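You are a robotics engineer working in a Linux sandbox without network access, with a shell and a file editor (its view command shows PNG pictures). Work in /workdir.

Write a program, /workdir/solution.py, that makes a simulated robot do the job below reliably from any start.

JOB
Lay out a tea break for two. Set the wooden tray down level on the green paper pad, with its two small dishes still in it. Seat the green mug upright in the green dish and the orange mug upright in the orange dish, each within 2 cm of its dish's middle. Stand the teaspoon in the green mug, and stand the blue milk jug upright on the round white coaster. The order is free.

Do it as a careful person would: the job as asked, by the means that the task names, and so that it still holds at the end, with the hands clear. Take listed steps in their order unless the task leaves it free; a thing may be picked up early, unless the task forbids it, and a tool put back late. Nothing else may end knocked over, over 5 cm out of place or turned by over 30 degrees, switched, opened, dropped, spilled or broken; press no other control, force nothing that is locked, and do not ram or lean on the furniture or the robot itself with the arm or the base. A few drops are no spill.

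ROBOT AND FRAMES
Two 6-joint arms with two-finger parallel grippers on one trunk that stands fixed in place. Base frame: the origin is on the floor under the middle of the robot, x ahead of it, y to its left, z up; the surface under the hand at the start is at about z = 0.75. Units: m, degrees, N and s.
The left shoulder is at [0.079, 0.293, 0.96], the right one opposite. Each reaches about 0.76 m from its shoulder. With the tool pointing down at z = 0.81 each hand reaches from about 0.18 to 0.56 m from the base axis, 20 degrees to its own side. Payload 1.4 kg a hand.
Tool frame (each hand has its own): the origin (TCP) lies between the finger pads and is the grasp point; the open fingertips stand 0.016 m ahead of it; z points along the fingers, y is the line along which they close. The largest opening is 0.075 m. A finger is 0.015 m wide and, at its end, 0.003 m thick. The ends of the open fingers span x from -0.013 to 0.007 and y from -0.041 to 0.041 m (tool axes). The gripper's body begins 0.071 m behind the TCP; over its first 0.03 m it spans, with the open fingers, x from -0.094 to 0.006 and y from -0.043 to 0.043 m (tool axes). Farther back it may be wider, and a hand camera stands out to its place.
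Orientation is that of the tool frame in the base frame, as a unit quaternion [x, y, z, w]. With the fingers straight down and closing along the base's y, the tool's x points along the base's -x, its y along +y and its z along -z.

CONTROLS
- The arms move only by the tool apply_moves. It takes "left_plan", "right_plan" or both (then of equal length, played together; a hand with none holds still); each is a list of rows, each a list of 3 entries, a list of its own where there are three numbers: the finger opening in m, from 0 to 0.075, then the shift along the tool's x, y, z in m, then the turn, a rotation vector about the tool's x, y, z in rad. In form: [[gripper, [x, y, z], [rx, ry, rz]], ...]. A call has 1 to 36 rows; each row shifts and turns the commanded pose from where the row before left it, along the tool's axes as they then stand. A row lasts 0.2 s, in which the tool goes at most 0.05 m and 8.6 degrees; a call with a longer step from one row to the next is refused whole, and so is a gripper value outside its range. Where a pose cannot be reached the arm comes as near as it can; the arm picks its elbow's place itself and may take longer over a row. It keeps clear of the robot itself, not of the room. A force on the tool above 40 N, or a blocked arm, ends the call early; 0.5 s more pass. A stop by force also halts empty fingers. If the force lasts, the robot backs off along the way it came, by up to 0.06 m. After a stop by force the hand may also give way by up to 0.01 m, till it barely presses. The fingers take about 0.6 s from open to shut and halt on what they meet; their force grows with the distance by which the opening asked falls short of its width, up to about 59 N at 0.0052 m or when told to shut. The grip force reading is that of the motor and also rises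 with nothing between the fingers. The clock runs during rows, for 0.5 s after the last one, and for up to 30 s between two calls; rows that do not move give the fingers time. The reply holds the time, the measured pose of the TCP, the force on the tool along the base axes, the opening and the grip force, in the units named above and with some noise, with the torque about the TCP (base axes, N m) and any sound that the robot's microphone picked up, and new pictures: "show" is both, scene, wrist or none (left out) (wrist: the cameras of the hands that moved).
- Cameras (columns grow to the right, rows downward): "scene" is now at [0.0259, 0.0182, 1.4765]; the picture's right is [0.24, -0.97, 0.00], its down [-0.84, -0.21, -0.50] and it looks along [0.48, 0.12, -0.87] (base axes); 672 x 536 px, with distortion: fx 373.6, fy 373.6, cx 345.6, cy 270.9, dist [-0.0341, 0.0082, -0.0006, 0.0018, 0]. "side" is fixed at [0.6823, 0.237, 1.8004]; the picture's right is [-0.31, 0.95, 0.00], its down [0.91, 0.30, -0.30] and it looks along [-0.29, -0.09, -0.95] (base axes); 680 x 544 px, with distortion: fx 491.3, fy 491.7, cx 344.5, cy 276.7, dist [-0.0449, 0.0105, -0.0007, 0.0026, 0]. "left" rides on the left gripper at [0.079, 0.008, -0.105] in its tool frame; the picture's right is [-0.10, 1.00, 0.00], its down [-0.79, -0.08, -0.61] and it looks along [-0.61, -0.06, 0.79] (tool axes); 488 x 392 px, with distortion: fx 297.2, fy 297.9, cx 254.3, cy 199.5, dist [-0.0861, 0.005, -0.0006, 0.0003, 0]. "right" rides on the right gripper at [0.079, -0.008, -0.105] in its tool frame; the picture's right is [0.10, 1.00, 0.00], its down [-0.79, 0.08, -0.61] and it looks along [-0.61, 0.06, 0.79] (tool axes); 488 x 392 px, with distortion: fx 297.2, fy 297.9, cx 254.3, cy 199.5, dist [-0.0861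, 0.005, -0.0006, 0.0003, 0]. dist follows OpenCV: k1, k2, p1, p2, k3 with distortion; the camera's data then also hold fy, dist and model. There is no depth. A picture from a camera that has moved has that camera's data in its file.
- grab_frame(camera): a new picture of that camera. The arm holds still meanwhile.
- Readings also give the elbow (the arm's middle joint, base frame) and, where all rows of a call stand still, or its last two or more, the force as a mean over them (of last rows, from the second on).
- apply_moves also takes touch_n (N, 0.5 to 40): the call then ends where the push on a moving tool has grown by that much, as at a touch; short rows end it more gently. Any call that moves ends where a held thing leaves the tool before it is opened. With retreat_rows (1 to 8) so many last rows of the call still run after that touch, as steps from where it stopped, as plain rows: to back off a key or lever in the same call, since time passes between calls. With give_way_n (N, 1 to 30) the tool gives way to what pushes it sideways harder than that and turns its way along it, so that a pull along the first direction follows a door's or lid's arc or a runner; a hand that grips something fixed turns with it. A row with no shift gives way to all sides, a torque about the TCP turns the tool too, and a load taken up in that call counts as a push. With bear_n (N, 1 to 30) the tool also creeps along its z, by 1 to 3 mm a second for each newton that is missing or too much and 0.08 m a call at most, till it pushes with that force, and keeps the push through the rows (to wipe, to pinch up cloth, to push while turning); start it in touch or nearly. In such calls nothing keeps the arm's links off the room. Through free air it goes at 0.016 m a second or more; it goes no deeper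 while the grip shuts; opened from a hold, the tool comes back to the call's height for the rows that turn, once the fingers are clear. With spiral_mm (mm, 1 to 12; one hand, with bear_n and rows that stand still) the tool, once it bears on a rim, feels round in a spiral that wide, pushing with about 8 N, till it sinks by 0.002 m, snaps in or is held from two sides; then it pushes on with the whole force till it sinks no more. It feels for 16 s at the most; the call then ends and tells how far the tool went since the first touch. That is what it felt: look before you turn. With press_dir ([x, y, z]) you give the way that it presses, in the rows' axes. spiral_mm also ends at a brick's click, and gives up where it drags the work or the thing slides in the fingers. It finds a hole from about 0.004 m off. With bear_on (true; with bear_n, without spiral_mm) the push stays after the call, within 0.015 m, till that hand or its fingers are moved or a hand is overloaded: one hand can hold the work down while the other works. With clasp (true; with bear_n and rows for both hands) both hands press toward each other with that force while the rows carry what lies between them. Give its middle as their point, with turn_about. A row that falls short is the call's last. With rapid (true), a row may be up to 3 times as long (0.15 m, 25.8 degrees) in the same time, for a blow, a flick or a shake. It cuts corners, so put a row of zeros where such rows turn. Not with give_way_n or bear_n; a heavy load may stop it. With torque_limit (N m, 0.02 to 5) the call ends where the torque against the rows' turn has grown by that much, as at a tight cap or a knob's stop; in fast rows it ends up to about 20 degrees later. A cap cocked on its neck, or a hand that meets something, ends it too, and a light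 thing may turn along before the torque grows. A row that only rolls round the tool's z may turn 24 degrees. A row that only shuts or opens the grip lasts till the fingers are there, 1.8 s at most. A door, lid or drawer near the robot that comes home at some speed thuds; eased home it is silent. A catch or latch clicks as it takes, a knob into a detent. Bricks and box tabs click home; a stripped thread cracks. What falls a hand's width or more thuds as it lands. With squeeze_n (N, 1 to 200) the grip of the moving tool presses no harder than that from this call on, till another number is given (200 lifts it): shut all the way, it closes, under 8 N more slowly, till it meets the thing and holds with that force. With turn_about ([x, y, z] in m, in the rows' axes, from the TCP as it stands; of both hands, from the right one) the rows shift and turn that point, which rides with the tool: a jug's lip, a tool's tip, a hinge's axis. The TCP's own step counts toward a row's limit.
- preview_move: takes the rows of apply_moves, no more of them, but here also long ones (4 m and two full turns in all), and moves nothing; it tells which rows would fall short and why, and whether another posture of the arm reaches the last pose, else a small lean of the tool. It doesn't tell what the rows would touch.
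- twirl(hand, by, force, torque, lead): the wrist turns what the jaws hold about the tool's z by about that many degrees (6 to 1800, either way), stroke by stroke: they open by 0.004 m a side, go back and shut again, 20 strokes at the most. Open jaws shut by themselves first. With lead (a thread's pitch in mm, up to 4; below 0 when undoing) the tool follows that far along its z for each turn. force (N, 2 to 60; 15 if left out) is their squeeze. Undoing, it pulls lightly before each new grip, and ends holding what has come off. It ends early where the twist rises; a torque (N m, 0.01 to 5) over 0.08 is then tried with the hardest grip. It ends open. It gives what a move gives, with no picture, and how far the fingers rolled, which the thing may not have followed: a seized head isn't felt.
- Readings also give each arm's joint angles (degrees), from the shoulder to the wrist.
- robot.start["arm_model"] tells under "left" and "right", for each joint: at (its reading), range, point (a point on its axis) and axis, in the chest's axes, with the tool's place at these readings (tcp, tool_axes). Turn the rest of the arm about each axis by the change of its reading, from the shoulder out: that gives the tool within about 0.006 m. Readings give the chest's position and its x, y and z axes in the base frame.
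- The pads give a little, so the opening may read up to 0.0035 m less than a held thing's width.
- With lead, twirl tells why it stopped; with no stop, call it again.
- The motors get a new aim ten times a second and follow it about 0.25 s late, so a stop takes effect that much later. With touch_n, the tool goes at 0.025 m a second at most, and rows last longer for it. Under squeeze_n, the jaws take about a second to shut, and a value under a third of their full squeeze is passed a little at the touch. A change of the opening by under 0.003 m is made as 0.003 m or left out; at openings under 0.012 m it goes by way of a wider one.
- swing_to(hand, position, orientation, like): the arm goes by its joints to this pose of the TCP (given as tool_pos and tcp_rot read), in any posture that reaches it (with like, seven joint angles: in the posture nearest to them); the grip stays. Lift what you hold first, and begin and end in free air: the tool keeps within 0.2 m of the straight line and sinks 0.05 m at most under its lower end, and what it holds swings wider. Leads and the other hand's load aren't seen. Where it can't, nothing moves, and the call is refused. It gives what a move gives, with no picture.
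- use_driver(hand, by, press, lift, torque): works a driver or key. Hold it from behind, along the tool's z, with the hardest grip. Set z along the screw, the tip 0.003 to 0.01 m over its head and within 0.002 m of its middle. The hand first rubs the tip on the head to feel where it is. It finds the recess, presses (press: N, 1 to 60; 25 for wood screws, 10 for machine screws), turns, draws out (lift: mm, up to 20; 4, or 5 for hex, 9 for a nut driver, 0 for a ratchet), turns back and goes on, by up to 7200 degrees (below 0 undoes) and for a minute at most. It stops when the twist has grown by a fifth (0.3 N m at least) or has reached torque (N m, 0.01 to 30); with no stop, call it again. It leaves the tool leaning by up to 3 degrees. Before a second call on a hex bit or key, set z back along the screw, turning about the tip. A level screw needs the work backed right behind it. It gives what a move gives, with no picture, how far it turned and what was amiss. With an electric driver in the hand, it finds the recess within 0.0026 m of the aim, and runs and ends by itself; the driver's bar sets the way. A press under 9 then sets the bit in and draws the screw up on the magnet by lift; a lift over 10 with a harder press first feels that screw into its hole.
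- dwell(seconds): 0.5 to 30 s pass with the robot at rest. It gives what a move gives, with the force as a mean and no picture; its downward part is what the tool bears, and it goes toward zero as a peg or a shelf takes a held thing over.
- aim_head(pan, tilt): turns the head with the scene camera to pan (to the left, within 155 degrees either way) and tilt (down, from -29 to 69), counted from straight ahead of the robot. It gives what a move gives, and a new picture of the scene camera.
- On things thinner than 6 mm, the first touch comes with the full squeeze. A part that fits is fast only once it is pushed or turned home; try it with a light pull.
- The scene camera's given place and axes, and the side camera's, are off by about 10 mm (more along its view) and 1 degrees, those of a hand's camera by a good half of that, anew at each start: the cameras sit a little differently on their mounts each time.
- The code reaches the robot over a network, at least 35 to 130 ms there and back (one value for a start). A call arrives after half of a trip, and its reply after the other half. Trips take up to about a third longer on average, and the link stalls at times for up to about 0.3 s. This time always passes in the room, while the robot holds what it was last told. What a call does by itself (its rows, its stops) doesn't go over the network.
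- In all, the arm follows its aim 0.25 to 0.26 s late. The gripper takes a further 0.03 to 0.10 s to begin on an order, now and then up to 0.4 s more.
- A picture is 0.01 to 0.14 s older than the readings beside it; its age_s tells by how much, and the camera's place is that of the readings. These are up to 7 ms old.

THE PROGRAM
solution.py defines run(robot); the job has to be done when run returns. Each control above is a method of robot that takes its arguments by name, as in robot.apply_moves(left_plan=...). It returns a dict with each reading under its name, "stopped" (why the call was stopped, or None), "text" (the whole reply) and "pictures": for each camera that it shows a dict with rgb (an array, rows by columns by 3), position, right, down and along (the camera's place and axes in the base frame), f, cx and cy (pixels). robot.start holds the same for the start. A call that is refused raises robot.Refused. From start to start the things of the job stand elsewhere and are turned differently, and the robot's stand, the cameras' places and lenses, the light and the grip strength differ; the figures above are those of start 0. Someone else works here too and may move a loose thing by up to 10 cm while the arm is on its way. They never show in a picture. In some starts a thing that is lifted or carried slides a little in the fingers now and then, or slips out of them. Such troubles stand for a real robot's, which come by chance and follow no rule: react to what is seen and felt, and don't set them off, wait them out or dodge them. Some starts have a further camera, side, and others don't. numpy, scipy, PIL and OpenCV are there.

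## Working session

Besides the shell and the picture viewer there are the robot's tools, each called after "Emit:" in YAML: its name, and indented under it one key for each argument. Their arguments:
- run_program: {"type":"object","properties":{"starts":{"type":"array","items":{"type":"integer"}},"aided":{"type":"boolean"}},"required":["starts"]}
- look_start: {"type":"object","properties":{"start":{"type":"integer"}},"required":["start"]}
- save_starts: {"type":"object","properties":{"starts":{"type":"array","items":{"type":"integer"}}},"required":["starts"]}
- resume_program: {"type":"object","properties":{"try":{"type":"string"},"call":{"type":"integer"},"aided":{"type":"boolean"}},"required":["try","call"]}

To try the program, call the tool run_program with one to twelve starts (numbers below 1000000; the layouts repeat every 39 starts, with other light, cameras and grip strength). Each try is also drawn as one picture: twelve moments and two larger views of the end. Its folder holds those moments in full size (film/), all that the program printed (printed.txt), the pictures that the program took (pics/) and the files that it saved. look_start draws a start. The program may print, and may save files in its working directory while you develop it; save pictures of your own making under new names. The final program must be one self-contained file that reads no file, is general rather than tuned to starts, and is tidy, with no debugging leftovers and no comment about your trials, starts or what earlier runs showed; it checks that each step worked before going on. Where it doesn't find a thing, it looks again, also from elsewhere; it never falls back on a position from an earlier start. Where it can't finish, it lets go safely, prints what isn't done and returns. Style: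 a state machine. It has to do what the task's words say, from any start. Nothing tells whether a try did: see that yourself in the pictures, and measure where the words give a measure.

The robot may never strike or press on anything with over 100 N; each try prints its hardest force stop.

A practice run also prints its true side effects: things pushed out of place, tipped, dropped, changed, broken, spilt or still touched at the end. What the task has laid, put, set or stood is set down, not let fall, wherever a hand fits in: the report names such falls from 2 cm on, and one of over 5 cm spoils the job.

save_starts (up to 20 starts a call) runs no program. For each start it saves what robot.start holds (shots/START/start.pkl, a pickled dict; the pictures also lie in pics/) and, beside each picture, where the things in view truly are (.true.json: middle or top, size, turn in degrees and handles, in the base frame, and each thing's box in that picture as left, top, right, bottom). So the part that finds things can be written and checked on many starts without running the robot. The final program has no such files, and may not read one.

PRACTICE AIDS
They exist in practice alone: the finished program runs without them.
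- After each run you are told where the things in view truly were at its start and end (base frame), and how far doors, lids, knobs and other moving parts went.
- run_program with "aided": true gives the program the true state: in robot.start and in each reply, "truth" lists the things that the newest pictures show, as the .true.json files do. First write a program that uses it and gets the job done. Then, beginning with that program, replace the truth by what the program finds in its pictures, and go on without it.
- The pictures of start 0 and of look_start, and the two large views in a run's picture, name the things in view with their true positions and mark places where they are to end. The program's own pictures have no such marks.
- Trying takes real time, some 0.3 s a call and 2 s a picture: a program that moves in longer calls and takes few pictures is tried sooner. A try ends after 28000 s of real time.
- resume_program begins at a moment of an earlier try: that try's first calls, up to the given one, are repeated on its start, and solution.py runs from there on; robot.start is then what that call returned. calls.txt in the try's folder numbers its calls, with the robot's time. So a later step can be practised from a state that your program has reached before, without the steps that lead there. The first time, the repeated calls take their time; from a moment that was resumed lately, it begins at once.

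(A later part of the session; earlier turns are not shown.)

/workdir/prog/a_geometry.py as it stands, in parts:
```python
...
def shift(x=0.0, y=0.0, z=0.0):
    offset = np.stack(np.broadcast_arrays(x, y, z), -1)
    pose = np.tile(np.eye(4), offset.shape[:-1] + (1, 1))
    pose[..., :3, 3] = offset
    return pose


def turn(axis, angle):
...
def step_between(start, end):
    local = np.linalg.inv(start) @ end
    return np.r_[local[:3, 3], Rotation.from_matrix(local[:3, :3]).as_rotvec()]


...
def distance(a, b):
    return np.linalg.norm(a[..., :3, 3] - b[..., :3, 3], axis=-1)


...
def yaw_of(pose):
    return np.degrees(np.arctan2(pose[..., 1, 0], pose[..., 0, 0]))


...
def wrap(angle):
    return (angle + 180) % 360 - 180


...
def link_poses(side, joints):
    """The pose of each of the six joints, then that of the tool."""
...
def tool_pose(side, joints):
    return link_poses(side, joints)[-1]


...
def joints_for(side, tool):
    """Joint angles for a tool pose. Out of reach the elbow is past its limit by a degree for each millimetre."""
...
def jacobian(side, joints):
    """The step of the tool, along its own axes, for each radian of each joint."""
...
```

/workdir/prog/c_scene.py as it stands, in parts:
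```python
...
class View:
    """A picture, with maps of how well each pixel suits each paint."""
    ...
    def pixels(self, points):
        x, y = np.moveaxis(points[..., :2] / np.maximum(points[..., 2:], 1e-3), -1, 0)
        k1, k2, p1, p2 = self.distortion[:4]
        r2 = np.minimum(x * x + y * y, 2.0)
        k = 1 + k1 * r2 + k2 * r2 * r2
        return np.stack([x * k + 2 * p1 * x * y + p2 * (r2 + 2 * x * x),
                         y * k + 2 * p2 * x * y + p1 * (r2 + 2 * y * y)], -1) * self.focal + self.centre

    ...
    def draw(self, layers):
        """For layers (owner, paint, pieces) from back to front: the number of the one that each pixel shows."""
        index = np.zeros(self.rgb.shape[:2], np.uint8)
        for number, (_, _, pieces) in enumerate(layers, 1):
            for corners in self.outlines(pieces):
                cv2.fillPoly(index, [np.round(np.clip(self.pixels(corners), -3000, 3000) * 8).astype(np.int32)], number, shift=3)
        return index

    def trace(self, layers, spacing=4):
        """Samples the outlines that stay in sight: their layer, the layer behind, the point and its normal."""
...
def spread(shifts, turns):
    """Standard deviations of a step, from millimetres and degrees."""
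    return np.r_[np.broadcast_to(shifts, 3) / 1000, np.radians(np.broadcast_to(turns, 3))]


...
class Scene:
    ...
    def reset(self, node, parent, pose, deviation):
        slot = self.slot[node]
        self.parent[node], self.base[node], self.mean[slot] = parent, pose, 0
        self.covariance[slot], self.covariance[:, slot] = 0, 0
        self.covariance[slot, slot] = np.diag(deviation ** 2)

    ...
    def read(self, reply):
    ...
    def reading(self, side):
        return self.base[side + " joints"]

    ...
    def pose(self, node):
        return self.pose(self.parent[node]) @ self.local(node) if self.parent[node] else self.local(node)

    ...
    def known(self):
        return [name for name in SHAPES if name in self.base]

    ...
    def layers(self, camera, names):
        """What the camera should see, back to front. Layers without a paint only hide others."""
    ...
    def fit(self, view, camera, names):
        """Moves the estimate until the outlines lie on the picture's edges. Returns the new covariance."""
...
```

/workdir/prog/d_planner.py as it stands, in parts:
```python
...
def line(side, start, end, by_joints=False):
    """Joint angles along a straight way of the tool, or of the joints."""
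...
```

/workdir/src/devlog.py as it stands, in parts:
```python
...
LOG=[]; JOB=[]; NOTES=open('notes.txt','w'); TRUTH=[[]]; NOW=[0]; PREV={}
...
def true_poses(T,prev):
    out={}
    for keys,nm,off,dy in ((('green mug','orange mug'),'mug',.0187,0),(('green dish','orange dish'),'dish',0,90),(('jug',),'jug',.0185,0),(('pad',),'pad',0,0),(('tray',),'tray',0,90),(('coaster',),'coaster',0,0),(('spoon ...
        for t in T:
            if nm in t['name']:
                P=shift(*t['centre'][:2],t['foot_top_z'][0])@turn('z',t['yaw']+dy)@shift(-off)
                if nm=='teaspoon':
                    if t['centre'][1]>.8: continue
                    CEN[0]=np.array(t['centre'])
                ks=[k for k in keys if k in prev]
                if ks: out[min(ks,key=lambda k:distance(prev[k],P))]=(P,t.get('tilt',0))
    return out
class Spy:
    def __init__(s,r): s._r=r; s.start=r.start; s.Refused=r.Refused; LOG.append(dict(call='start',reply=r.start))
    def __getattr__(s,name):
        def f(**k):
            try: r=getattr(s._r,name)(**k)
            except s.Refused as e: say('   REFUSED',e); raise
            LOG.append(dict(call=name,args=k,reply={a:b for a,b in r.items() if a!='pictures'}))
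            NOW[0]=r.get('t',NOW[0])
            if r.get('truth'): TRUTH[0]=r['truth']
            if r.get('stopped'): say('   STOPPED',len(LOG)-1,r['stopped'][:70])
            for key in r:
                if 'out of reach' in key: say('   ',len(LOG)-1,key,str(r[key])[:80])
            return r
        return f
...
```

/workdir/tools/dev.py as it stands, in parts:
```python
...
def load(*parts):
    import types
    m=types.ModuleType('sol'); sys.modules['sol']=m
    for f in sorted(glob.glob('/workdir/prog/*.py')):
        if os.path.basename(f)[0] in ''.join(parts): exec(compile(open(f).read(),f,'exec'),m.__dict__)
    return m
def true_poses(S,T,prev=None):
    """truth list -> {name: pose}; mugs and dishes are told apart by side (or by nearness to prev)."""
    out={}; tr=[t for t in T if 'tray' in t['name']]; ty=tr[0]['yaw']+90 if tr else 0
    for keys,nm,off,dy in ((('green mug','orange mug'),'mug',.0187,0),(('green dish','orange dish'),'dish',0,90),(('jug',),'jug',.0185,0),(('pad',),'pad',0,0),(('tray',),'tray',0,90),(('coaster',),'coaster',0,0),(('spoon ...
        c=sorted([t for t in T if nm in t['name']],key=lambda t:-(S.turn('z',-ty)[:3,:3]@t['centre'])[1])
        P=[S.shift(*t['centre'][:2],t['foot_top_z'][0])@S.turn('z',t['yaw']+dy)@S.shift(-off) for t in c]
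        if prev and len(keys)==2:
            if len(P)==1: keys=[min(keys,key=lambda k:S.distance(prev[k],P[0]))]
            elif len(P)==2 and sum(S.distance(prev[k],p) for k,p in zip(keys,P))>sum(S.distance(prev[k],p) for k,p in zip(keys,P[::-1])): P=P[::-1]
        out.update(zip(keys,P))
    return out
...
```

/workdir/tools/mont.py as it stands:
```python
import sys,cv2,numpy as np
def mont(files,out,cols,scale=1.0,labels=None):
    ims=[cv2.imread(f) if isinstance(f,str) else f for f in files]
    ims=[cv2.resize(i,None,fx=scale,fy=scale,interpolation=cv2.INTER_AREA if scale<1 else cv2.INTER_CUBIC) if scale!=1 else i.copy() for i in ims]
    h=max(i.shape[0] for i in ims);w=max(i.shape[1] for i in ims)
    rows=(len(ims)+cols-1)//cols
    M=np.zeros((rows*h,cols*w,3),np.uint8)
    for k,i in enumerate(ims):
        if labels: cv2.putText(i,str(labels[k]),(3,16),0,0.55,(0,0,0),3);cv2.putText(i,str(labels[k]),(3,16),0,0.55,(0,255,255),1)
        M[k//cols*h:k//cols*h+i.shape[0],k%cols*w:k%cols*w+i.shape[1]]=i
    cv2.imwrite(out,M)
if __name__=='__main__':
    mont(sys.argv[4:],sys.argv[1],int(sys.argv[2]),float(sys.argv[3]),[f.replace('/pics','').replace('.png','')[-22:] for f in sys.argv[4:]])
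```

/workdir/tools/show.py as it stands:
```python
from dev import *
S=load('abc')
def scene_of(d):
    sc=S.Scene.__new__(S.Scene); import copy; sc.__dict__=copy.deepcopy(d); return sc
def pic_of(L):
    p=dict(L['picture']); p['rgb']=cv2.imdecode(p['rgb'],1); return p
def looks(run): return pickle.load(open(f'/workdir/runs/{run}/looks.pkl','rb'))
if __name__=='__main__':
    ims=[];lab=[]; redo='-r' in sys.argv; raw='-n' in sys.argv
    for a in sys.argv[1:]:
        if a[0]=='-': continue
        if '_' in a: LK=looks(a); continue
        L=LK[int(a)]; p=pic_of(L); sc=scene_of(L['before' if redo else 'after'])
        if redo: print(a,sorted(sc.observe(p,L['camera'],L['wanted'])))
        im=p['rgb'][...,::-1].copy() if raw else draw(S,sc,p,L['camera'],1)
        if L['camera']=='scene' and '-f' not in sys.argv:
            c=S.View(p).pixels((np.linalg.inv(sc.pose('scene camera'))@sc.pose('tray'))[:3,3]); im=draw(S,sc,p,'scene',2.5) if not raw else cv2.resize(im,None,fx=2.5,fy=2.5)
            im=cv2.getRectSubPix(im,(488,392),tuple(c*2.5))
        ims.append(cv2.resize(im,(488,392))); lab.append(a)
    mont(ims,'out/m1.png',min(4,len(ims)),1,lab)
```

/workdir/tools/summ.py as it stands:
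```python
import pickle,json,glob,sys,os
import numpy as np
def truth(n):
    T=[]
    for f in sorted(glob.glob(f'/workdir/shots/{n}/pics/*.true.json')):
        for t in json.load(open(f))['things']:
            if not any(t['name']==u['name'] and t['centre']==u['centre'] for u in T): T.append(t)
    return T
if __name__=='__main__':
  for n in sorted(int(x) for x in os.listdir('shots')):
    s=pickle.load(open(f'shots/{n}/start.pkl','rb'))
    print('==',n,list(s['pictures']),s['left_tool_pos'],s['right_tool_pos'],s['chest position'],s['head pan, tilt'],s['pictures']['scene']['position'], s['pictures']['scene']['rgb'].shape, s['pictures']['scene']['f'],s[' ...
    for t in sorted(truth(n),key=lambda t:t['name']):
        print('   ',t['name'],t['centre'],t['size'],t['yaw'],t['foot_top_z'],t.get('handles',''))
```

View /workdir/out/m1.png

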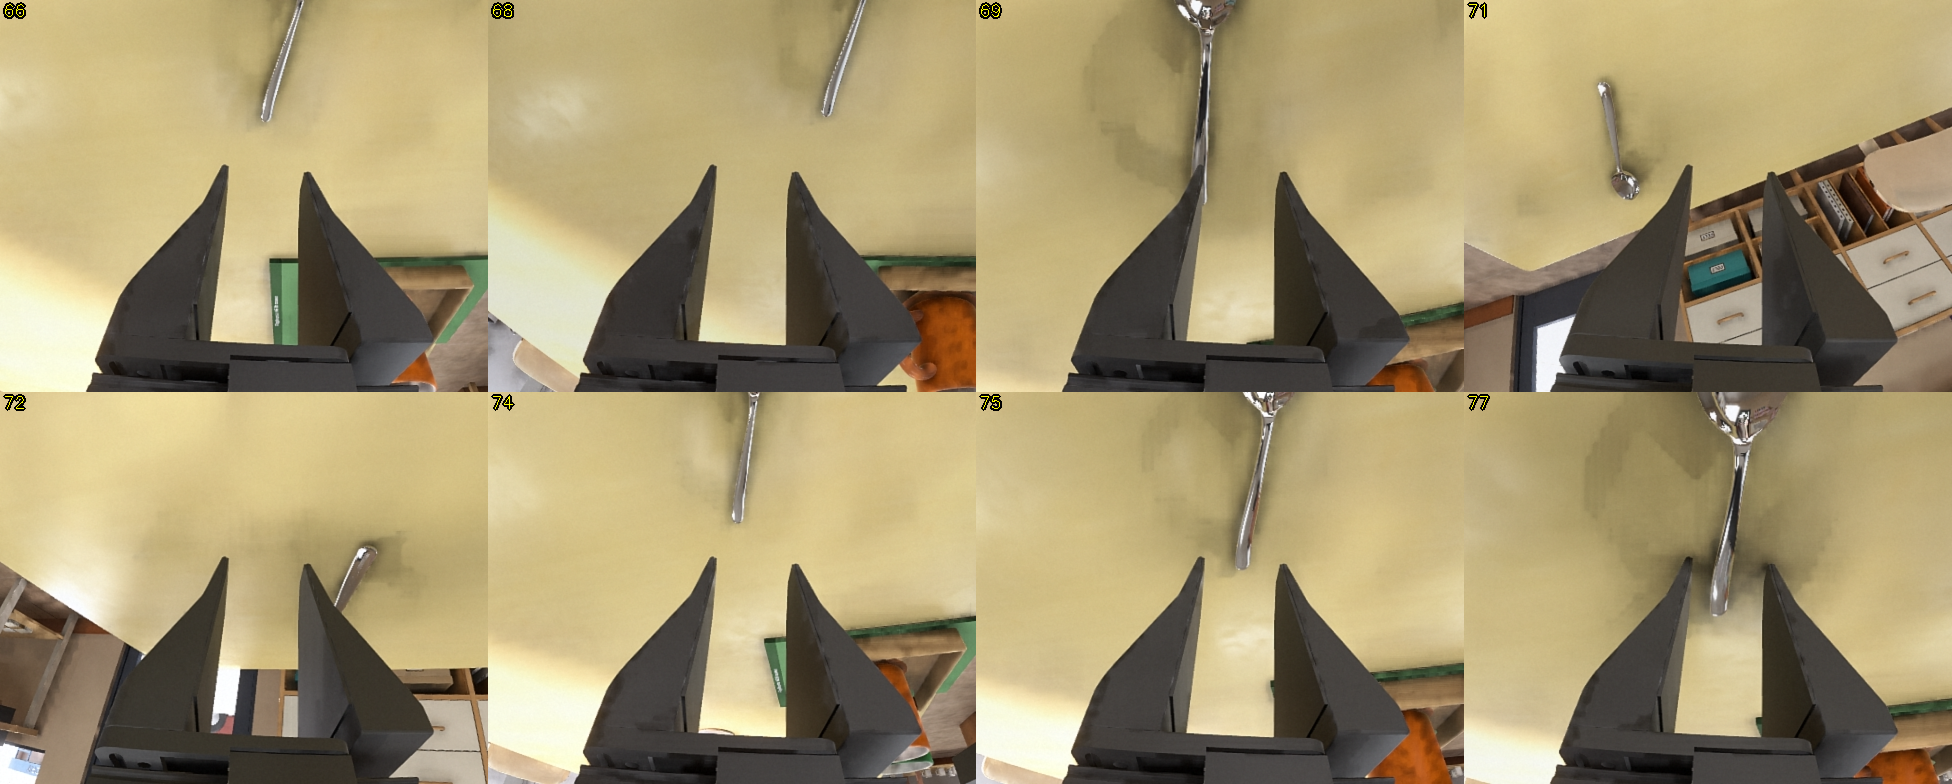

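```bash
cd /workdir && cat > tools/before.py <<'P'
from show import *
LK=looks(sys.argv[1]); ims=[];lab=[]
for a in sys.argv[2:]:
    L=LK[int(a)]; p=pic_of(L); b=scene_of(L['before']); c=scene_of(L['after']); cam=L['camera']
    im=draw(S,b,p,cam,1); v=S.View(p); layer,_,X,n=v.trace(c.layers(cam,c.known()),3)
    for q in v.pixels(X): cv2.circle(im,tuple(np.round(q).astype(int)),0,(255,128,0),-1)
    ims.append(im); lab.append(a)
    if cam in S.SIDES:
        for s in (b,c): print(a,'J',np.degrees(s.mean[s.slot[cam+' joints']]).round(1),'F',(s.mean[s.slot[cam]]*[1e3,1e3,1e3,57,57,57]).round(1),'M',(s.mean[s.slot[cam+' camera']]*[1e3,1e3,1e3,57,57,57]).round(1),s.joints[cam].round())
mont(ims,'/workdir/out/m1.png',min(4,len(ims)),1,lab)
P
python3 tools/before.py 011_start21 66 68 69 71 72 74 75 85
```

```text
66 J [ 1.1 -0.5  0.3 -2.8  0.7 -1.9] F [ 0.  0.  0. -0. -0. -0.] M [-4.9 -3.3  6.1 -0.6 -0.3  0.1] [  1.  64.  31.  87.  -1. -79.]
66 J [ 1.1 -0.6  0.4 -2.9  0.6 -1.7] F [-1.4 -0.7 -1.   1.3 -0.6  1.3] M [-4.8 -3.4  6.  -0.6 -0.3  0.1] [  1.  64.  31.  87.  -1. -79.]
68 J [ 1.1 -0.6  0.4 -2.9  0.6 -1.7] F [-0. -0. -0.  0. -0.  0.] M [-4.8 -3.4  6.  -0.6 -0.3  0.1] [  0.  70.  18.  86.  -1. -72.]
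68 J [ 1.1 -0.7  0.6 -3.1  0.5 -1.7] F [-1.4 -2.8 -0.4  0.8 -1.3  0.5] M [-4.6 -3.4  6.  -0.7 -0.4  0.2] [  0.  70.  18.  86.  -1. -72.]
69 J [ 1.1 -0.7  0.6 -3.1  0.5 -1.7] F [-1.  -2.1 -0.3  0.6 -0.9  0.4] M [-4.6 -3.4  6.  -0.7 -0.4  0.2] [  0.  68.  42.  76.   0. -71.]
69 J [ 1.2 -0.7  0.6 -3.2  0.5 -1.7] F [-1.  -2.2  0.3  1.  -0.5  0.4] M [-4.7 -3.4  6.  -0.7 -0.4  0.2] [  0.  68.  42.  76.   0. -71.]
71 J [ 1.2 -0.7  0.6 -3.2  0.5 -1.7] F [-0. -0.  0.  0. -0.  0.] M [-4.6 -3.4  6.  -0.7 -0.4  0.2] [  2.  70.  19.  88.  18. 110.]
71 J [ 1.1 -0.7  0.6 -3.2  0.5 -1.7] F [-0.1  0.1 -0.1 -0.  -0.1 -0.1] M [-4.7 -3.4  6.  -0.7 -0.4  0.2] [  2.  70.  19.  88.  18. 110.]
72 J [ 1.1 -0.7  0.6 -3.2  0.5 -1.7] F [-0.1  0.  -0.1 -0.  -0.1 -0. ] M [-4.7 -3.4  6.  -0.7 -0.4  0.2] [  2.  64.  48.  80.  18. 114.]
72 J [ 1.2 -0.7  0.6 -3.2  0.5 -1.7] F [ 0.1 -0.1  0.1  0.1 -0.  -0.1] M [-4.7 -3.4  6.  -0.7 -0.4  0.2] [  2.  64.  48.  80.  18. 114.]
74 J [ 1.2 -0.7  0.6 -3.2  0.5 -1.7] F [ 0. -0.  0.  0. -0. -0.] M [-4.7 -3.4  6.  -0.7 -0.4  0.2] [ -5.  61.  36.  84. -11. -77.]
74 J [ 1.2 -0.7  0.6 -3.1  0.6 -1.7] F [-0.1  2.6  0.3 -0.2  0.8 -0.1] M [-4.8 -3.4  6.1 -0.7 -0.3  0.1] [ -5.  61.  36.  84. -11. -77.]
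75 J [ 1.2 -0.7  0.6 -3.1  0.6 -1.7] F [-0.1  2.1  0.2 -0.2  0.6 -0.1] M [-4.8 -3.4  6.1 -0.7 -0.3  0.1] [ -4.  64.  46.  70. -11. -75.]
75 J [ 1.2 -0.7  0.5 -3.   0.6 -1.7] F [-0.3  1.6 -0.  -0.2  0.5 -0.1] M [-4.8 -3.4  6.1 -0.7 -0.3  0.1] [ -4.  64.  46.  70. -11. -75.]
85 J [ 1.2 -0.7  0.5 -3.   0.6 -1.7] F [-0.  0. -0. -0.  0. -0.] M [-4.8 -3.5  6.1 -0.7 -0.3  0.1] [-38.  56.  50.  82.  -9.  61.]
85 J [ 1.2 -0.7  0.5 -3.   0.6 -1.7] F [ 0.3 -0.8  0.   0.4  0.2 -0.1] M [-4.8 -3.5  6.1 -0.7 -0.3  0.1] [-38.  56.  50.  82.  -9.  61.]
```

View /workdir/out/m1.png

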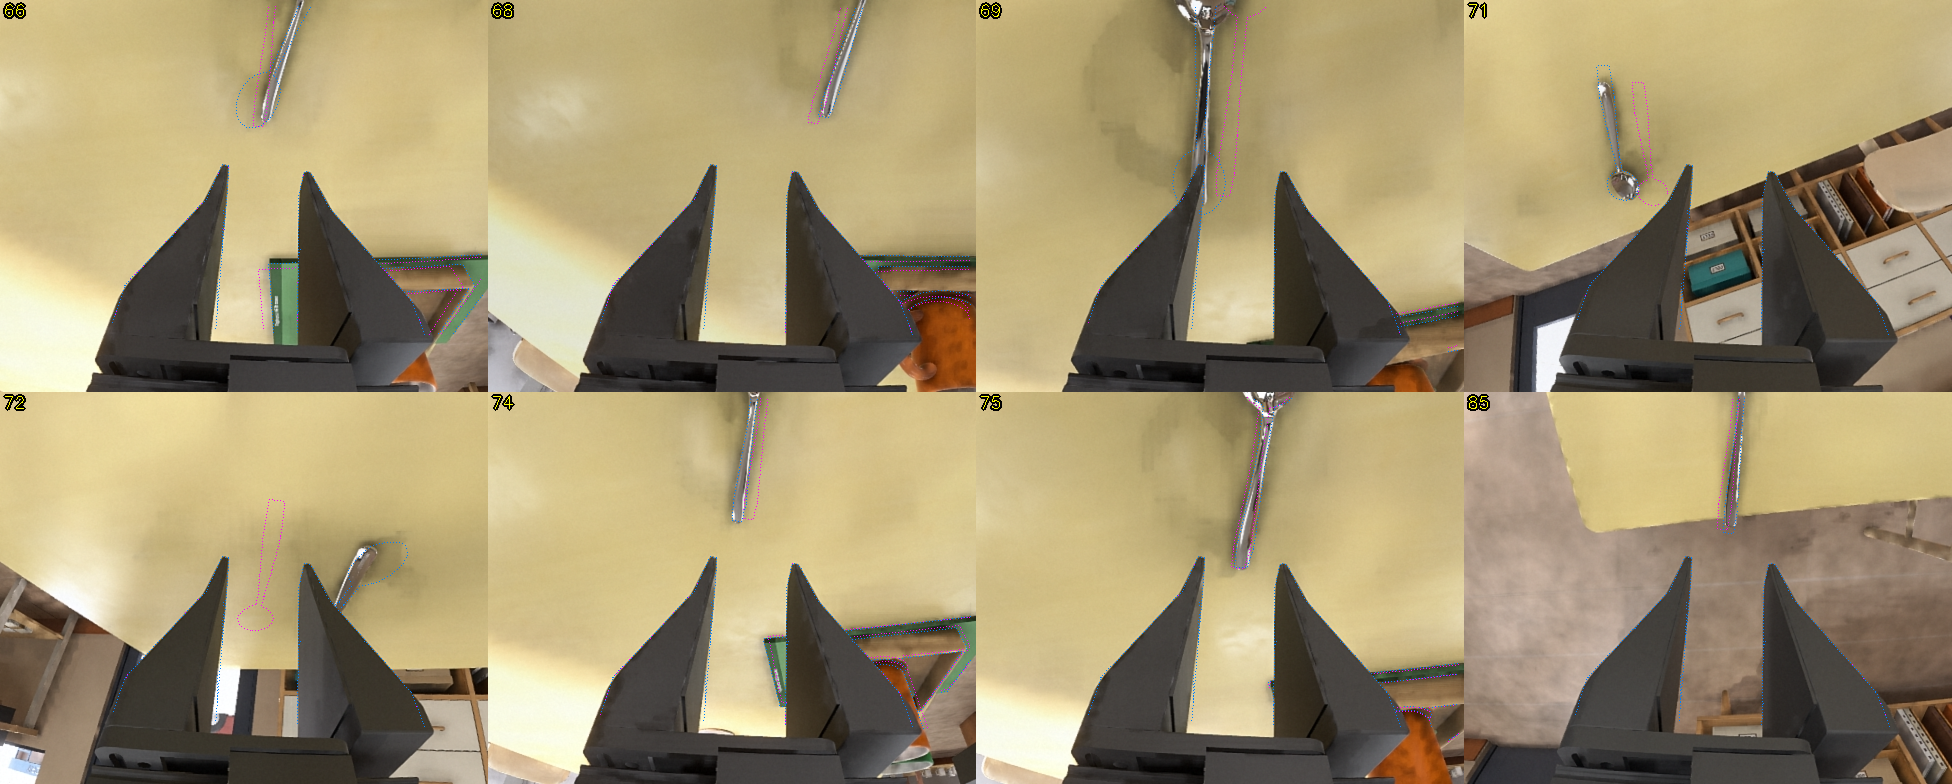

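```bash
cd /workdir && python3 - <<'P'
import sys; sys.path.insert(0,'tools')
from show import *
LK=looks('011_start21'); LOG=pickle.load(open('runs/011_start21/log.pkl','rb'))
np.set_printoptions(precision=1)
for a in (66,68,69,71,72,74):
    L=LK[a]; b=scene_of(L['before']); p=pic_of(L); r=LOG[L['call']-1]['reply']
    print(a,'model',b.joints['right'],'read',np.delete(r['right_joint angles'],2),'FKerr',S.step_between(b.reading('right'),S.tool_pose('right',b.joints['right']))*[1e3,1e3,1e3,57,57,57])
    given=S.View(p).given_pose; m=b.reading('right')@b.base['right camera']
    print('    cam',S.step_between(m,given)*[1e3,1e3,1e3,57,57,57],'age',p.get('age_s'),'F',r['right_wrist_force'],len(LOG[L['call']-1]['args']['right_plan']))
P
```

```text
66 model [  0.6  64.4  31.   87.3  -1.3 -78.6] read [  0.6  64.4  30.8  87.4  88.8 -78.6] FKerr [ 0.  0. -0.  0. -0. -0.]
    cam [-1.6  1.2 -0.5  0.  -0.1 -0.3] age 0.03 F [-10.7, 1.0, -0.6] 21
68 model [  0.2  69.6  18.5  85.7  -0.6 -72.2] read [  0.2  71.   16.2  87.2  89.4 -72.3] FKerr [-0.4 -1.2 -2.1  0.5 -0.2 -0. ]
    cam [-1.1 -0.6  1.2  0.  -0.  -0.1] age 0.033 F [-3.0, -0.8, 2.6] 20
69 model [  0.5  67.9  41.6  76.1   0.5 -70.7] read [  0.5  67.9  41.7  76.1  90.5 -70.7] FKerr [ 0. -0. -0. -0.  0.  0.]
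    cam [-0.3 -0.2  0.6  0.1  0.1  0.1] age 0.048 F [-9.8, 0.0, -0.1] 10
71 model [  1.5  70.3  18.7  87.7  18.1 109.9] read [  1.5  71.3  16.9  88.8 108.1 110. ] FKerr [-0.1  0.9 -1.3 -0.3  0.1  0.1]
    cam [ 1.1  1.9 -3.   0.2  0.3  0.5] age 0.05 F [-3.4, -0.7, 1.6] 15
72 model [  2.3  63.6  47.6  80.   17.8 113.9] read [  2.3  63.4  47.8  79.9 107.8 113.8] FKerr [-0. -0.  0. -0. -0.  0.]
    cam [-0.7 -0.8 -1.1  0.   0.1  0. ] age 0.037 F [-10.4, -0.7, -1.7] 10
74 model [ -4.7  61.4  36.   83.8 -10.5 -77.1] read [ -4.7  61.5  35.9  83.9  79.5 -77. ] FKerr [-0.  0. -0. -0.  0.  0.]
    cam [ 0.6 -2.2  2.   0.1  0.3  0.4] age 0.023 F [9.6, -0.9, 1.6] 20
```

```bash
cd /workdir && python3 - <<'P'
import sys; sys.path.insert(0,'tools')
from show import *
LK=looks('011_start21'); LOG=pickle.load(open('runs/011_start21/log.pkl','rb'))
np.set_printoptions(precision=1)
ims=[];lab=[]
for a in (66,68,69,71,72,74,75,77):
    L=LK[a]; b=scene_of(L['before']); p=pic_of(L); t=[t for t in L['truth'] if 'teaspoon' in t['name']][0]
    print(a,t['centre'],t['yaw'],t['tilt'],(b.pose('spoon')@S.shift(-.048,0,.007))[:3,3]*1e3,round(S.yaw_of(b.pose('spoon'))))
    ref=scene_of(LK[74]['before']); b.base['spoon']=ref.pose('spoon'); b.mean[b.slot['spoon']]=0; b.mean[b.slot['right']]=0
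    ims.append(draw(S,b,p,'right',1)); lab.append(str(a))
mont(ims,'/workdir/out/m1.png',4,1,lab)
for c in range(163,177):
    e=LOG[c]; r=e['reply']
    if 'right_joint angles' in r: print(c,e['call'],np.delete(r['right_joint angles'],2),r['right_wrist_force'],r['right_moment'])
P
cat tools/handerr.py | head -30
```

```text
66 [0.542, -0.376, 0.757] -105.0 18 [ 556.1 -373.5  756.7] -98
68 [0.542, -0.376, 0.757] -105.0 18 [ 552.7 -368.5  757. ] -105
69 [0.542, -0.376, 0.757] -105.0 18 [ 548.8 -368.3  757.2] -107
71 [0.542, -0.376, 0.757] -105.0 18 [ 551.8 -367.7  757. ] -105
72 [0.542, -0.376, 0.757] -105.0 18 [ 531.5 -348.6  757. ] -108
74 [0.542, -0.376, 0.757] -105.0 18 [ 552.1 -367.3  757. ] -105
75 [0.542, -0.376, 0.757] -105.0 18 [ 555.4 -367.7  756.8] -106
77 [0.542, -0.376, 0.757] -105.0 18 [ 554.  -367.7  756.9] -107
163 apply_moves [  0.5  61.6  17.3  86.8  88.6 -78.8] [-3.9, 0.5, 0.4] [0.02, -0.07, -0.02]
164 apply_moves [-50.    5.9  88.9  79.   87.8  -3.5] [0.6, -0.1, -1.4] [-0.09, 0.0, 0.02]
165 aim_head [-50.    5.9  88.9  79.   87.8  -3.5] [0.6, 1.3, -2.1] [-0.1, -0.02, 0.0]
166 apply_moves [  0.2  71.   16.2  87.2  89.4 -72.3] [-3.0, -0.8, 2.6] [0.04, -0.05, 0.0]
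168 apply_moves [  0.5  67.9  41.7  76.1  90.5 -70.7] [-9.8, 0.0, -0.1] [0.04, 0.0, 0.02]
170 apply_moves [  0.5  68.2  40.1  76.9  90.5 -70.7] [-6.4, -0.2, 0.9] [0.03, -0.02, 0.04]
171 apply_moves [  0.5  68.2  40.1  76.9  90.5 -70.7] [-4.9, 0.0, 0.2] [-0.02, -0.03, 0.01]
172 apply_moves [  0.7  72.7  17.   88.1  90.4 -70.4] [4.8, -1.2, -3.3] [0.02, 0.08, 0.03]
173 apply_moves [-49.7   5.9  89.9  78.8  88.   -2.1] [-0.4, 0.7, -3.0] [-0.01, 0.02, 0.04]
174 aim_head [-49.7   6.   89.8  78.8  88.   -2.1] [0.6, 1.4, -3.7] [0.01, 0.04, 0.07]
175 apply_moves [  1.5  71.3  16.9  88.8 108.1 110. ] [-3.4, -0.7, 1.6] [0.03, 0.01, 0.04]
from calib import *
import sys
P=json.load(open('out/shape.json'))
def jac(side,q):
    p0,R0=fk(side,q); J=[]
    for i in range(6):
        dq=np.zeros(6); dq[i]=.01; p,R=fk(side,q+dq); J.append(np.r_[(p-p0),Rot.from_matrix(R@R0.T).as_rotvec()]/.01)
    return np.array(J).T
run=sys.argv[1]; n=int(run.split('start')[1])%39
LOG=pickle.load(open(f'runs/{run}/log.pkl','rb'))
ims=[]
for tag,cmd,r in LOG:
    for side in ('left','right'):
        if side not in r.get('pictures',{}) or side+'_tool_pos' not in r: continue
        pic=r['pictures'][side]
        T=truth(n)
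        # replace with the present truth
        W=named(T,P)
        for k,Tk in list(W.items()):
            nm={'gmug':'mug','omug':'mug','gdish':'dish','odish':'dish'}.get(k,k)
            c=[t for t in r['truth'] if nm in t['name']]
        v,Tc,M,info,ih=fitpic(P,pic,W,side,r[side+'_finger_gap'])
        if info is None: continue
        own,X,uv,nn,off,conf,w,J,H=info
        good=((conf>0)&(abs(off)<1.5)).sum()
        Tt=pose(r[side+'_tool_pos'],Rot.from_quat(r[side+'_tcp_rot']).as_matrix())
        Tr=Tc@inv(M)
        e=np.r_[Tr[:3,3]-Tt[:3,3],Rot.from_matrix(Tr[:3,:3]@Tt[:3,:3].T).as_rotvec()]
        q=generic(side,r[side+'_joint angles'])
        dq=np.linalg.solve(jac(side,q),e)
```

View /workdir/out/m1.png

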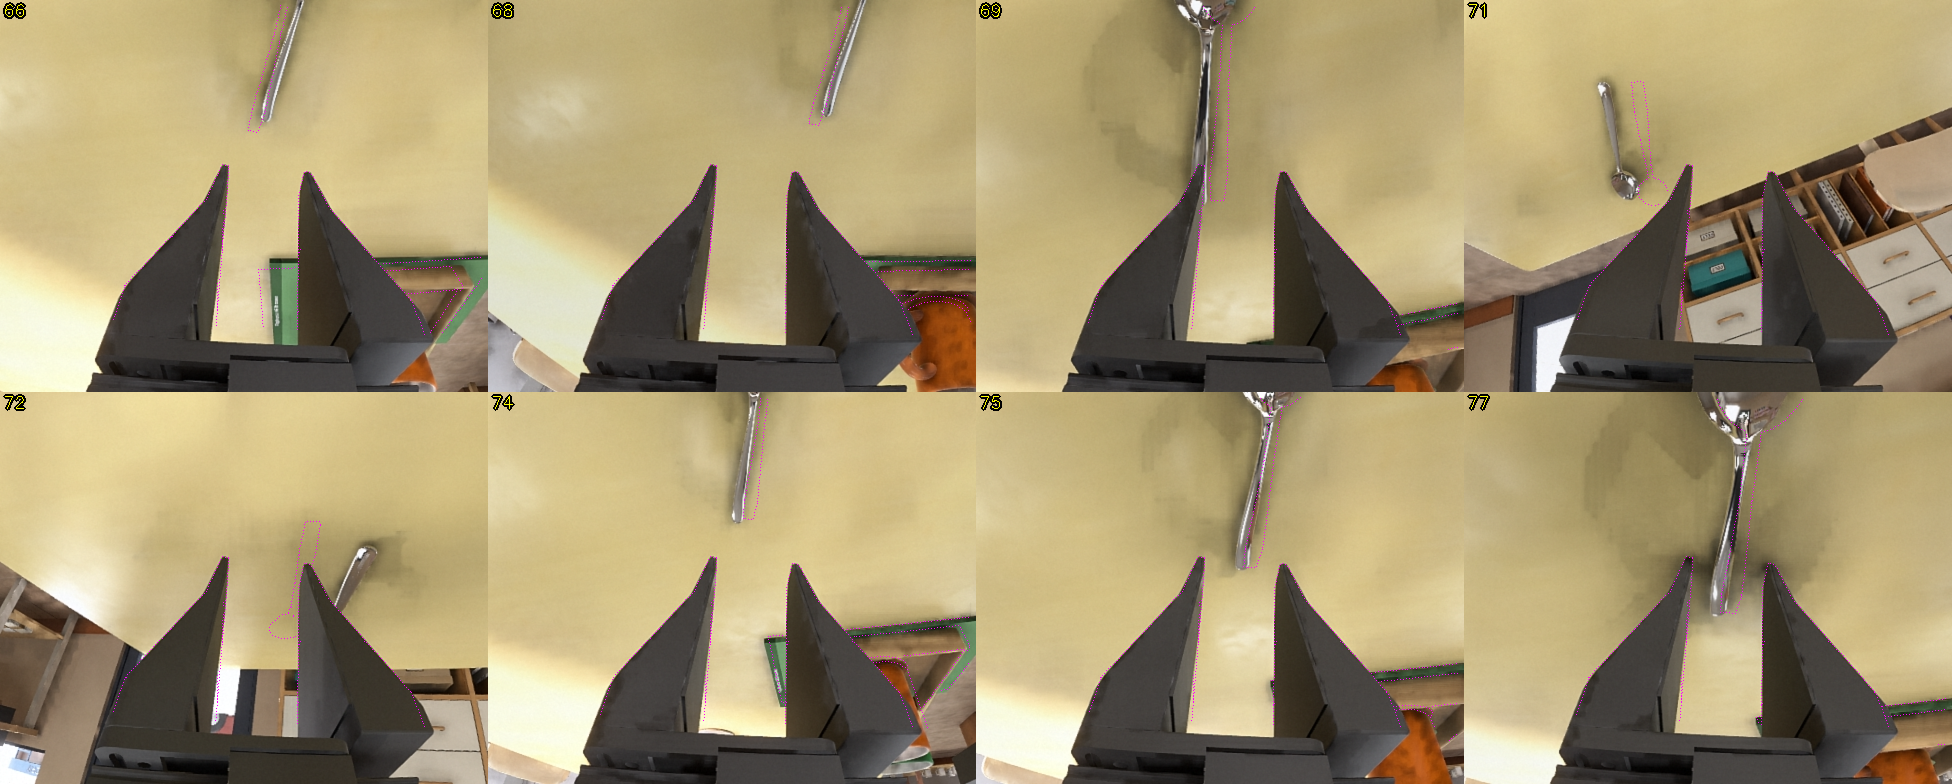

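```bash
cd /workdir && cat > tools/play.py <<'P'
from show import *
import copy,multiprocessing as mp
exec(open('/workdir/src/devlog.py').read().split('class Spy')[0].split("def say")[1].split('\n',1)[1].replace('shift(','S.shift(').replace('turn(','S.turn(').replace('distance(','S.distance(').replace('CEN[0]=','_='))
def one(run):
    LK=looks(run); out=[]; last=scene_of(LK[-1]['after'])
    for i,L in enumerate(LK):
        cam=L['camera']
        if cam not in S.SIDES or not L['truth']: continue
        sc=scene_of(L['after']); p=pic_of(L); v=S.View(p)
        W=true_poses(L['truth'],{k:sc.pose(k) for k in sc.known()})
        held=[k for k in sc.known() if sc.parent[k] in S.SIDES]
        names=[k for k,(P,t) in W.items() if not sc.held(k) and k!='spoon' and t<5 and S.distance(P,sc.pose(k))<0.03]
        if not names: continue
        hand=sc.pose(cam)
        for k in names:
            P=W[k][0]
            if k in('tray','pad') and abs(S.wrap(S.yaw_of(P)-S.yaw_of(sc.pose(k))))>90: P=P@S.turn('z',180)
            sc.reset(k,None,P,S.spread(0.7,0.5))
        rd=v.given_pose@np.linalg.inv(sc.base[cam+' camera']); q=S.joints_for(cam,rd); sc.joints[cam]=q; sc.lever[cam+' joints']=S.jacobian(cam,q)
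        m=sc.mean[sc.slot[cam+' joints']].copy()
        sc.reset(cam+' joints',None,rd,np.radians([.6,.6,.6,4,4,4])); sc.mean[sc.slot[cam+' joints']]=m
        sc.reset(cam,cam+' joints',np.eye(4),S.spread(.2,.05))
        mount=last.mean[last.slot[cam+' camera']].copy(); sc.reset(cam+' camera',cam,sc.base[cam+' camera'],S.spread(.1,.02)); sc.mean[sc.slot[cam+' camera']]=mount
        C=sc.fit(v,cam,names+[k for k in held if k!='spoon' and sc.parent[k]==cam]); sl=sc.slot[cam+' joints']
        out.append(dict(run=run,i=i,side=cam,q=q,e=np.degrees(sc.mean[sl]),s=np.degrees(np.sqrt(np.diag(C)[sl])),held=[k for k in held if sc.parent[k]==cam],call=L['call'],n=len(names)))
    return out
if __name__=='__main__':
    R=sum(mp.Pool(2).map(one,sys.argv[1:]),[]); pickle.dump(R,open('/workdir/out/play.pkl','wb')); print(len(R))
P
time OMP_NUM_THREADS=1 python3 tools/play.py 011_start21 011_start3 011_start4 011_start5 011_start6 011_start15 009_start1 009_start2; python3 -c "import matplotlib; print(matplotlib.__version__)"
```

```text
646
real	0m52.205s
user	1m13.897s
sys	0m1.299s
Traceback (most recent call last):
  File "<string>", line 1, in <module>
    import matplotlib; print(matplotlib.__version__)
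    ^^^^^^^^^^^^^^^^^
ModuleNotFoundError: No module named 'matplotlib'
```

```bash
cd /workdir && cat > tools/playplot.py <<'P'
from dev import *
S=load('a'); R=pickle.load(open('out/play.pkl','rb'))
groups=sorted({(r['run'],r['side']) for r in R}); groups=[g for g in groups if sum((r['run'],r['side'])==g for r in R)>25][:8]
W,H=240,200; im=np.full((3*H,len(groups)*W,3),255,np.uint8)
for gi,g in enumerate(groups):
    rs=[r for r in R if (r['run'],r['side'])==g]
    for row,j in enumerate((3,4,5)):
        x0,y0=gi*W,row*H; cv2.rectangle(im,(x0,y0),(x0+W,y0+H),(0,0,0)); cv2.line(im,(x0+W//2,y0),(x0+W//2,y0+H),(200,200,200))
        for e in range(-6,7,2): cv2.line(im,(x0,y0+H//2-e*14),(x0+W,y0+H//2-e*14),(120,120,120) if e==0 else (230,230,230))
        cv2.putText(im,f'{g[0][4:]} {g[1][0]} j{j+1}',(x0+3,y0+12),0,.4,(0,0,0))
        for r in rs:
            if r['s'][j]>1.0: continue
            L=S.link_poses(r['side'],r['q']); ax=L[j][:3,(2,1,1,1,0,2)[j]]; com=(L[-1]@S.shift(-.035,0,-.11))[:3,3]
            tau=np.cross(com-L[j][:3,3],[0,0,-9])@ax
            if r['held'] and r['held'][0]!='spoon': tau+=np.cross(L[-1][:3,3]-L[j][:3,3],[0,0,-3])@ax
            x=np.tanh(tau/(0.8,0.4,0.08)[row])
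            cv2.circle(im,(int(x0+W/2+x*110),int(y0+H/2-np.clip(r['e'][j],-7,7)*14)),2,(0,0,255) if r['held'] and r['held'][0]!='spoon' else (255,0,0),-1)
cv2.imwrite('out/m1.png',im)
P
python3 tools/playplot.py
```

```text
(no output)
```

View /workdir/out/m1.png

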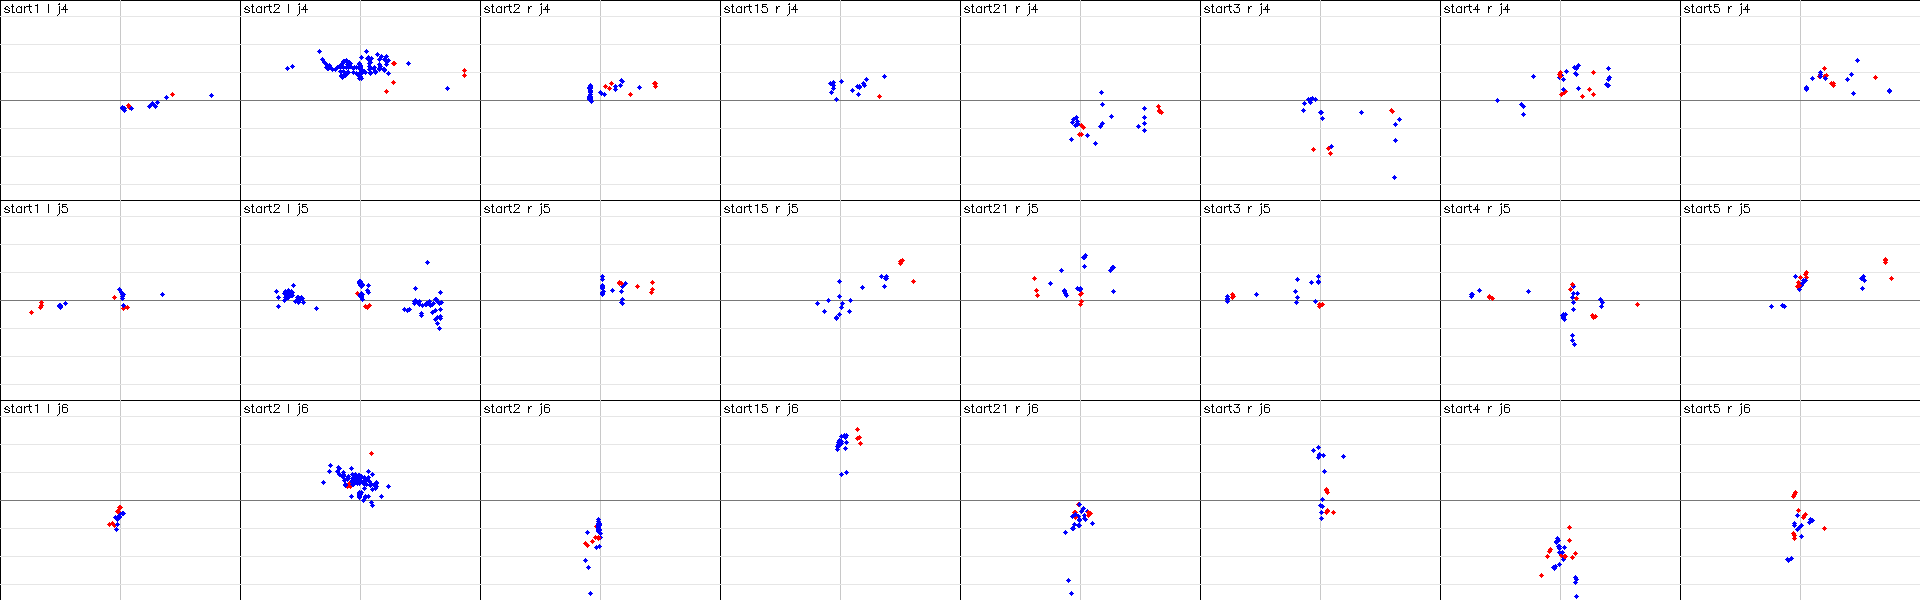

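```bash
cd /workdir && python3 - <<'P'
import pickle,numpy as np
R=pickle.load(open('out/play.pkl','rb'))
for run in ('011_start3','011_start21'):
    prev=None
    for r in R:
        if r['run']==run and r['side']=='right' and r['s'][3:].max()<1.3:
            if prev is not None and abs(prev-r['q']).max()<4: continue
            prev=r['q']
            print(r['i'],' '.join('%4d'%x for x in r['q']),'|',' '.join('%4.1f'%x for x in r['e']),(r['held'] or [''])[0][:3],r['n'])
    print()
P
```

```text
2   23   49   71   16   16   17 |  0.6 -1.4  0.6 -1.4  0.6 -0.4  8
3   21   62   59   19   15   17 |  0.5 -1.3  0.8 -1.7 -0.2 -0.9  8
4   20   73   43   24   14   16 |  0.2  0.2  0.6 -5.5  0.2 -1.3  8
8   44   22  125    8   36   50 |  0.9 -0.7 -0.4 -0.7  0.3  0.7 tra 5
10   44   25  127    1   37   50 |  1.2 -0.6 -0.3 -0.7  0.4  0.5 tra 5
11   52   12  128   19   41   59 |  2.2 -0.8 -0.0 -0.9  0.4  2.0  8
23  -17   19   90   66    6   41 |  0.5 -0.5 -0.3 -1.3  1.3 -1.9  8
24  -16   24   98   54    6   44 |  0.3 -0.6 -0.2 -0.9  1.3 -2.6  8
25  -16   28  100   47    7   44 |  0.5 -0.4 -0.1 -0.9  1.7 -3.1  8
28   28   41   64   70    5   30 |  0.8 -1.6  2.0 -3.5 -0.3 -0.9 ora 7
29   28   38   69   65    6   30 |  1.1 -1.8  2.1 -3.5 -0.3 -0.7 ora 7
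30   27   37   74   59    6   30 |  1.0 -2.0  2.5 -3.9 -0.5 -0.8 ora 7
32   29   34   65   73    6   32 |  1.1 -1.6  1.7 -3.3 -0.1 -0.5  8
44    6   37   81   46    6   20 |  1.0 -0.5 -0.2 -0.8  1.3  0.0  8
49   60   60   34   89   65  -85 |  1.5 -0.1 -0.0  0.0  0.1  3.2 spo 8
53   60   61   53   70   65  -85 |  1.5 -0.1  0.4  0.1  0.0  3.8 spo 8
55   67   74   20   91   63  -69 |  1.5  0.1  0.1 -0.7  0.1  3.1  8

3   21   61   35   70  -21  -66 |  1.2 -0.6  0.1 -1.2  2.1 -0.8  8
4   22   77   18   74  -22  -64 |  1.3 -1.8 -0.5 -1.9  2.4 -1.2  8
6   19   69   21   79  -22  -68 |  1.4 -1.3 -0.1 -1.7  2.2 -0.8  8
7   20   77   20   72  -22  -66 |  1.1 -0.7  0.2  0.6  2.3 -1.4  8
10   19   41   78   28   10   18 |  0.5 -1.2  0.5 -0.6  0.6 -1.1  8
11   18   51   75   22   10   17 |  0.8 -1.4  1.4 -1.2  0.7 -1.2  8
13   17   59   66   22    8   15 |  0.6 -0.7  0.8 -2.1  0.4 -1.8  8
16   32   16  130    3   17   29 |  0.6 -0.8  0.5 -0.9  0.7 -1.0 tra 5
18   32   21  130    0   16   29 |  0.9 -0.8  0.5 -0.8  0.6 -0.9 tra 5
20   36    4  133   14   19   32 |  1.4 -1.5  1.2 -1.9  1.2 -0.4  8
32    7    3  109   66    8   68 |  0.7 -0.9  0.5 -1.5  0.7 -1.1  8
33    6    7  119   51    8   68 |  0.9 -1.0  0.8 -1.7  0.8 -1.4  8
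34    5   12  124   42    8   66 |  0.8 -1.1  0.9 -1.7  0.8 -1.4  8
37   26   36   72   65    4   25 |  0.5 -1.2  1.6 -2.5  0.4 -1.0 ora 7
39   26   38   75   59    4   23 |  0.4 -1.0  1.2 -1.9 -0.3 -1.1 ora 7
41   27   33   65   74    4   23 |  1.0 -1.4  1.8 -2.6  0.8 -0.6  8
66    0   65   29   87   -1  -78 |  1.7 -1.4  0.1 -2.8  2.1 -1.0  8
68    0   69   18   85    0  -72 |  1.4 -0.7  0.6 -3.1  0.6 -1.7  8
74   -4   61   36   83  -10  -77 |  1.9 -1.2  0.4 -1.6  3.1 -1.2  8
75   -4   64   45   70  -11  -74 |  1.9 -1.2  0.4 -1.2  3.2 -1.8  8
79   -3   67   40   73  -10  -73 |  2.0 -1.0  0.5 -1.4  3.0 -2.0 spo 8
94   25   19  129  -33  -47  -11 |  2.0 -1.4  0.5 -1.6 -0.5 -2.4 spo 8
95   26   17  127  -27  -44  -14 |  2.5 -1.2  0.4 -1.9 -2.0 -5.8 spo 8
```

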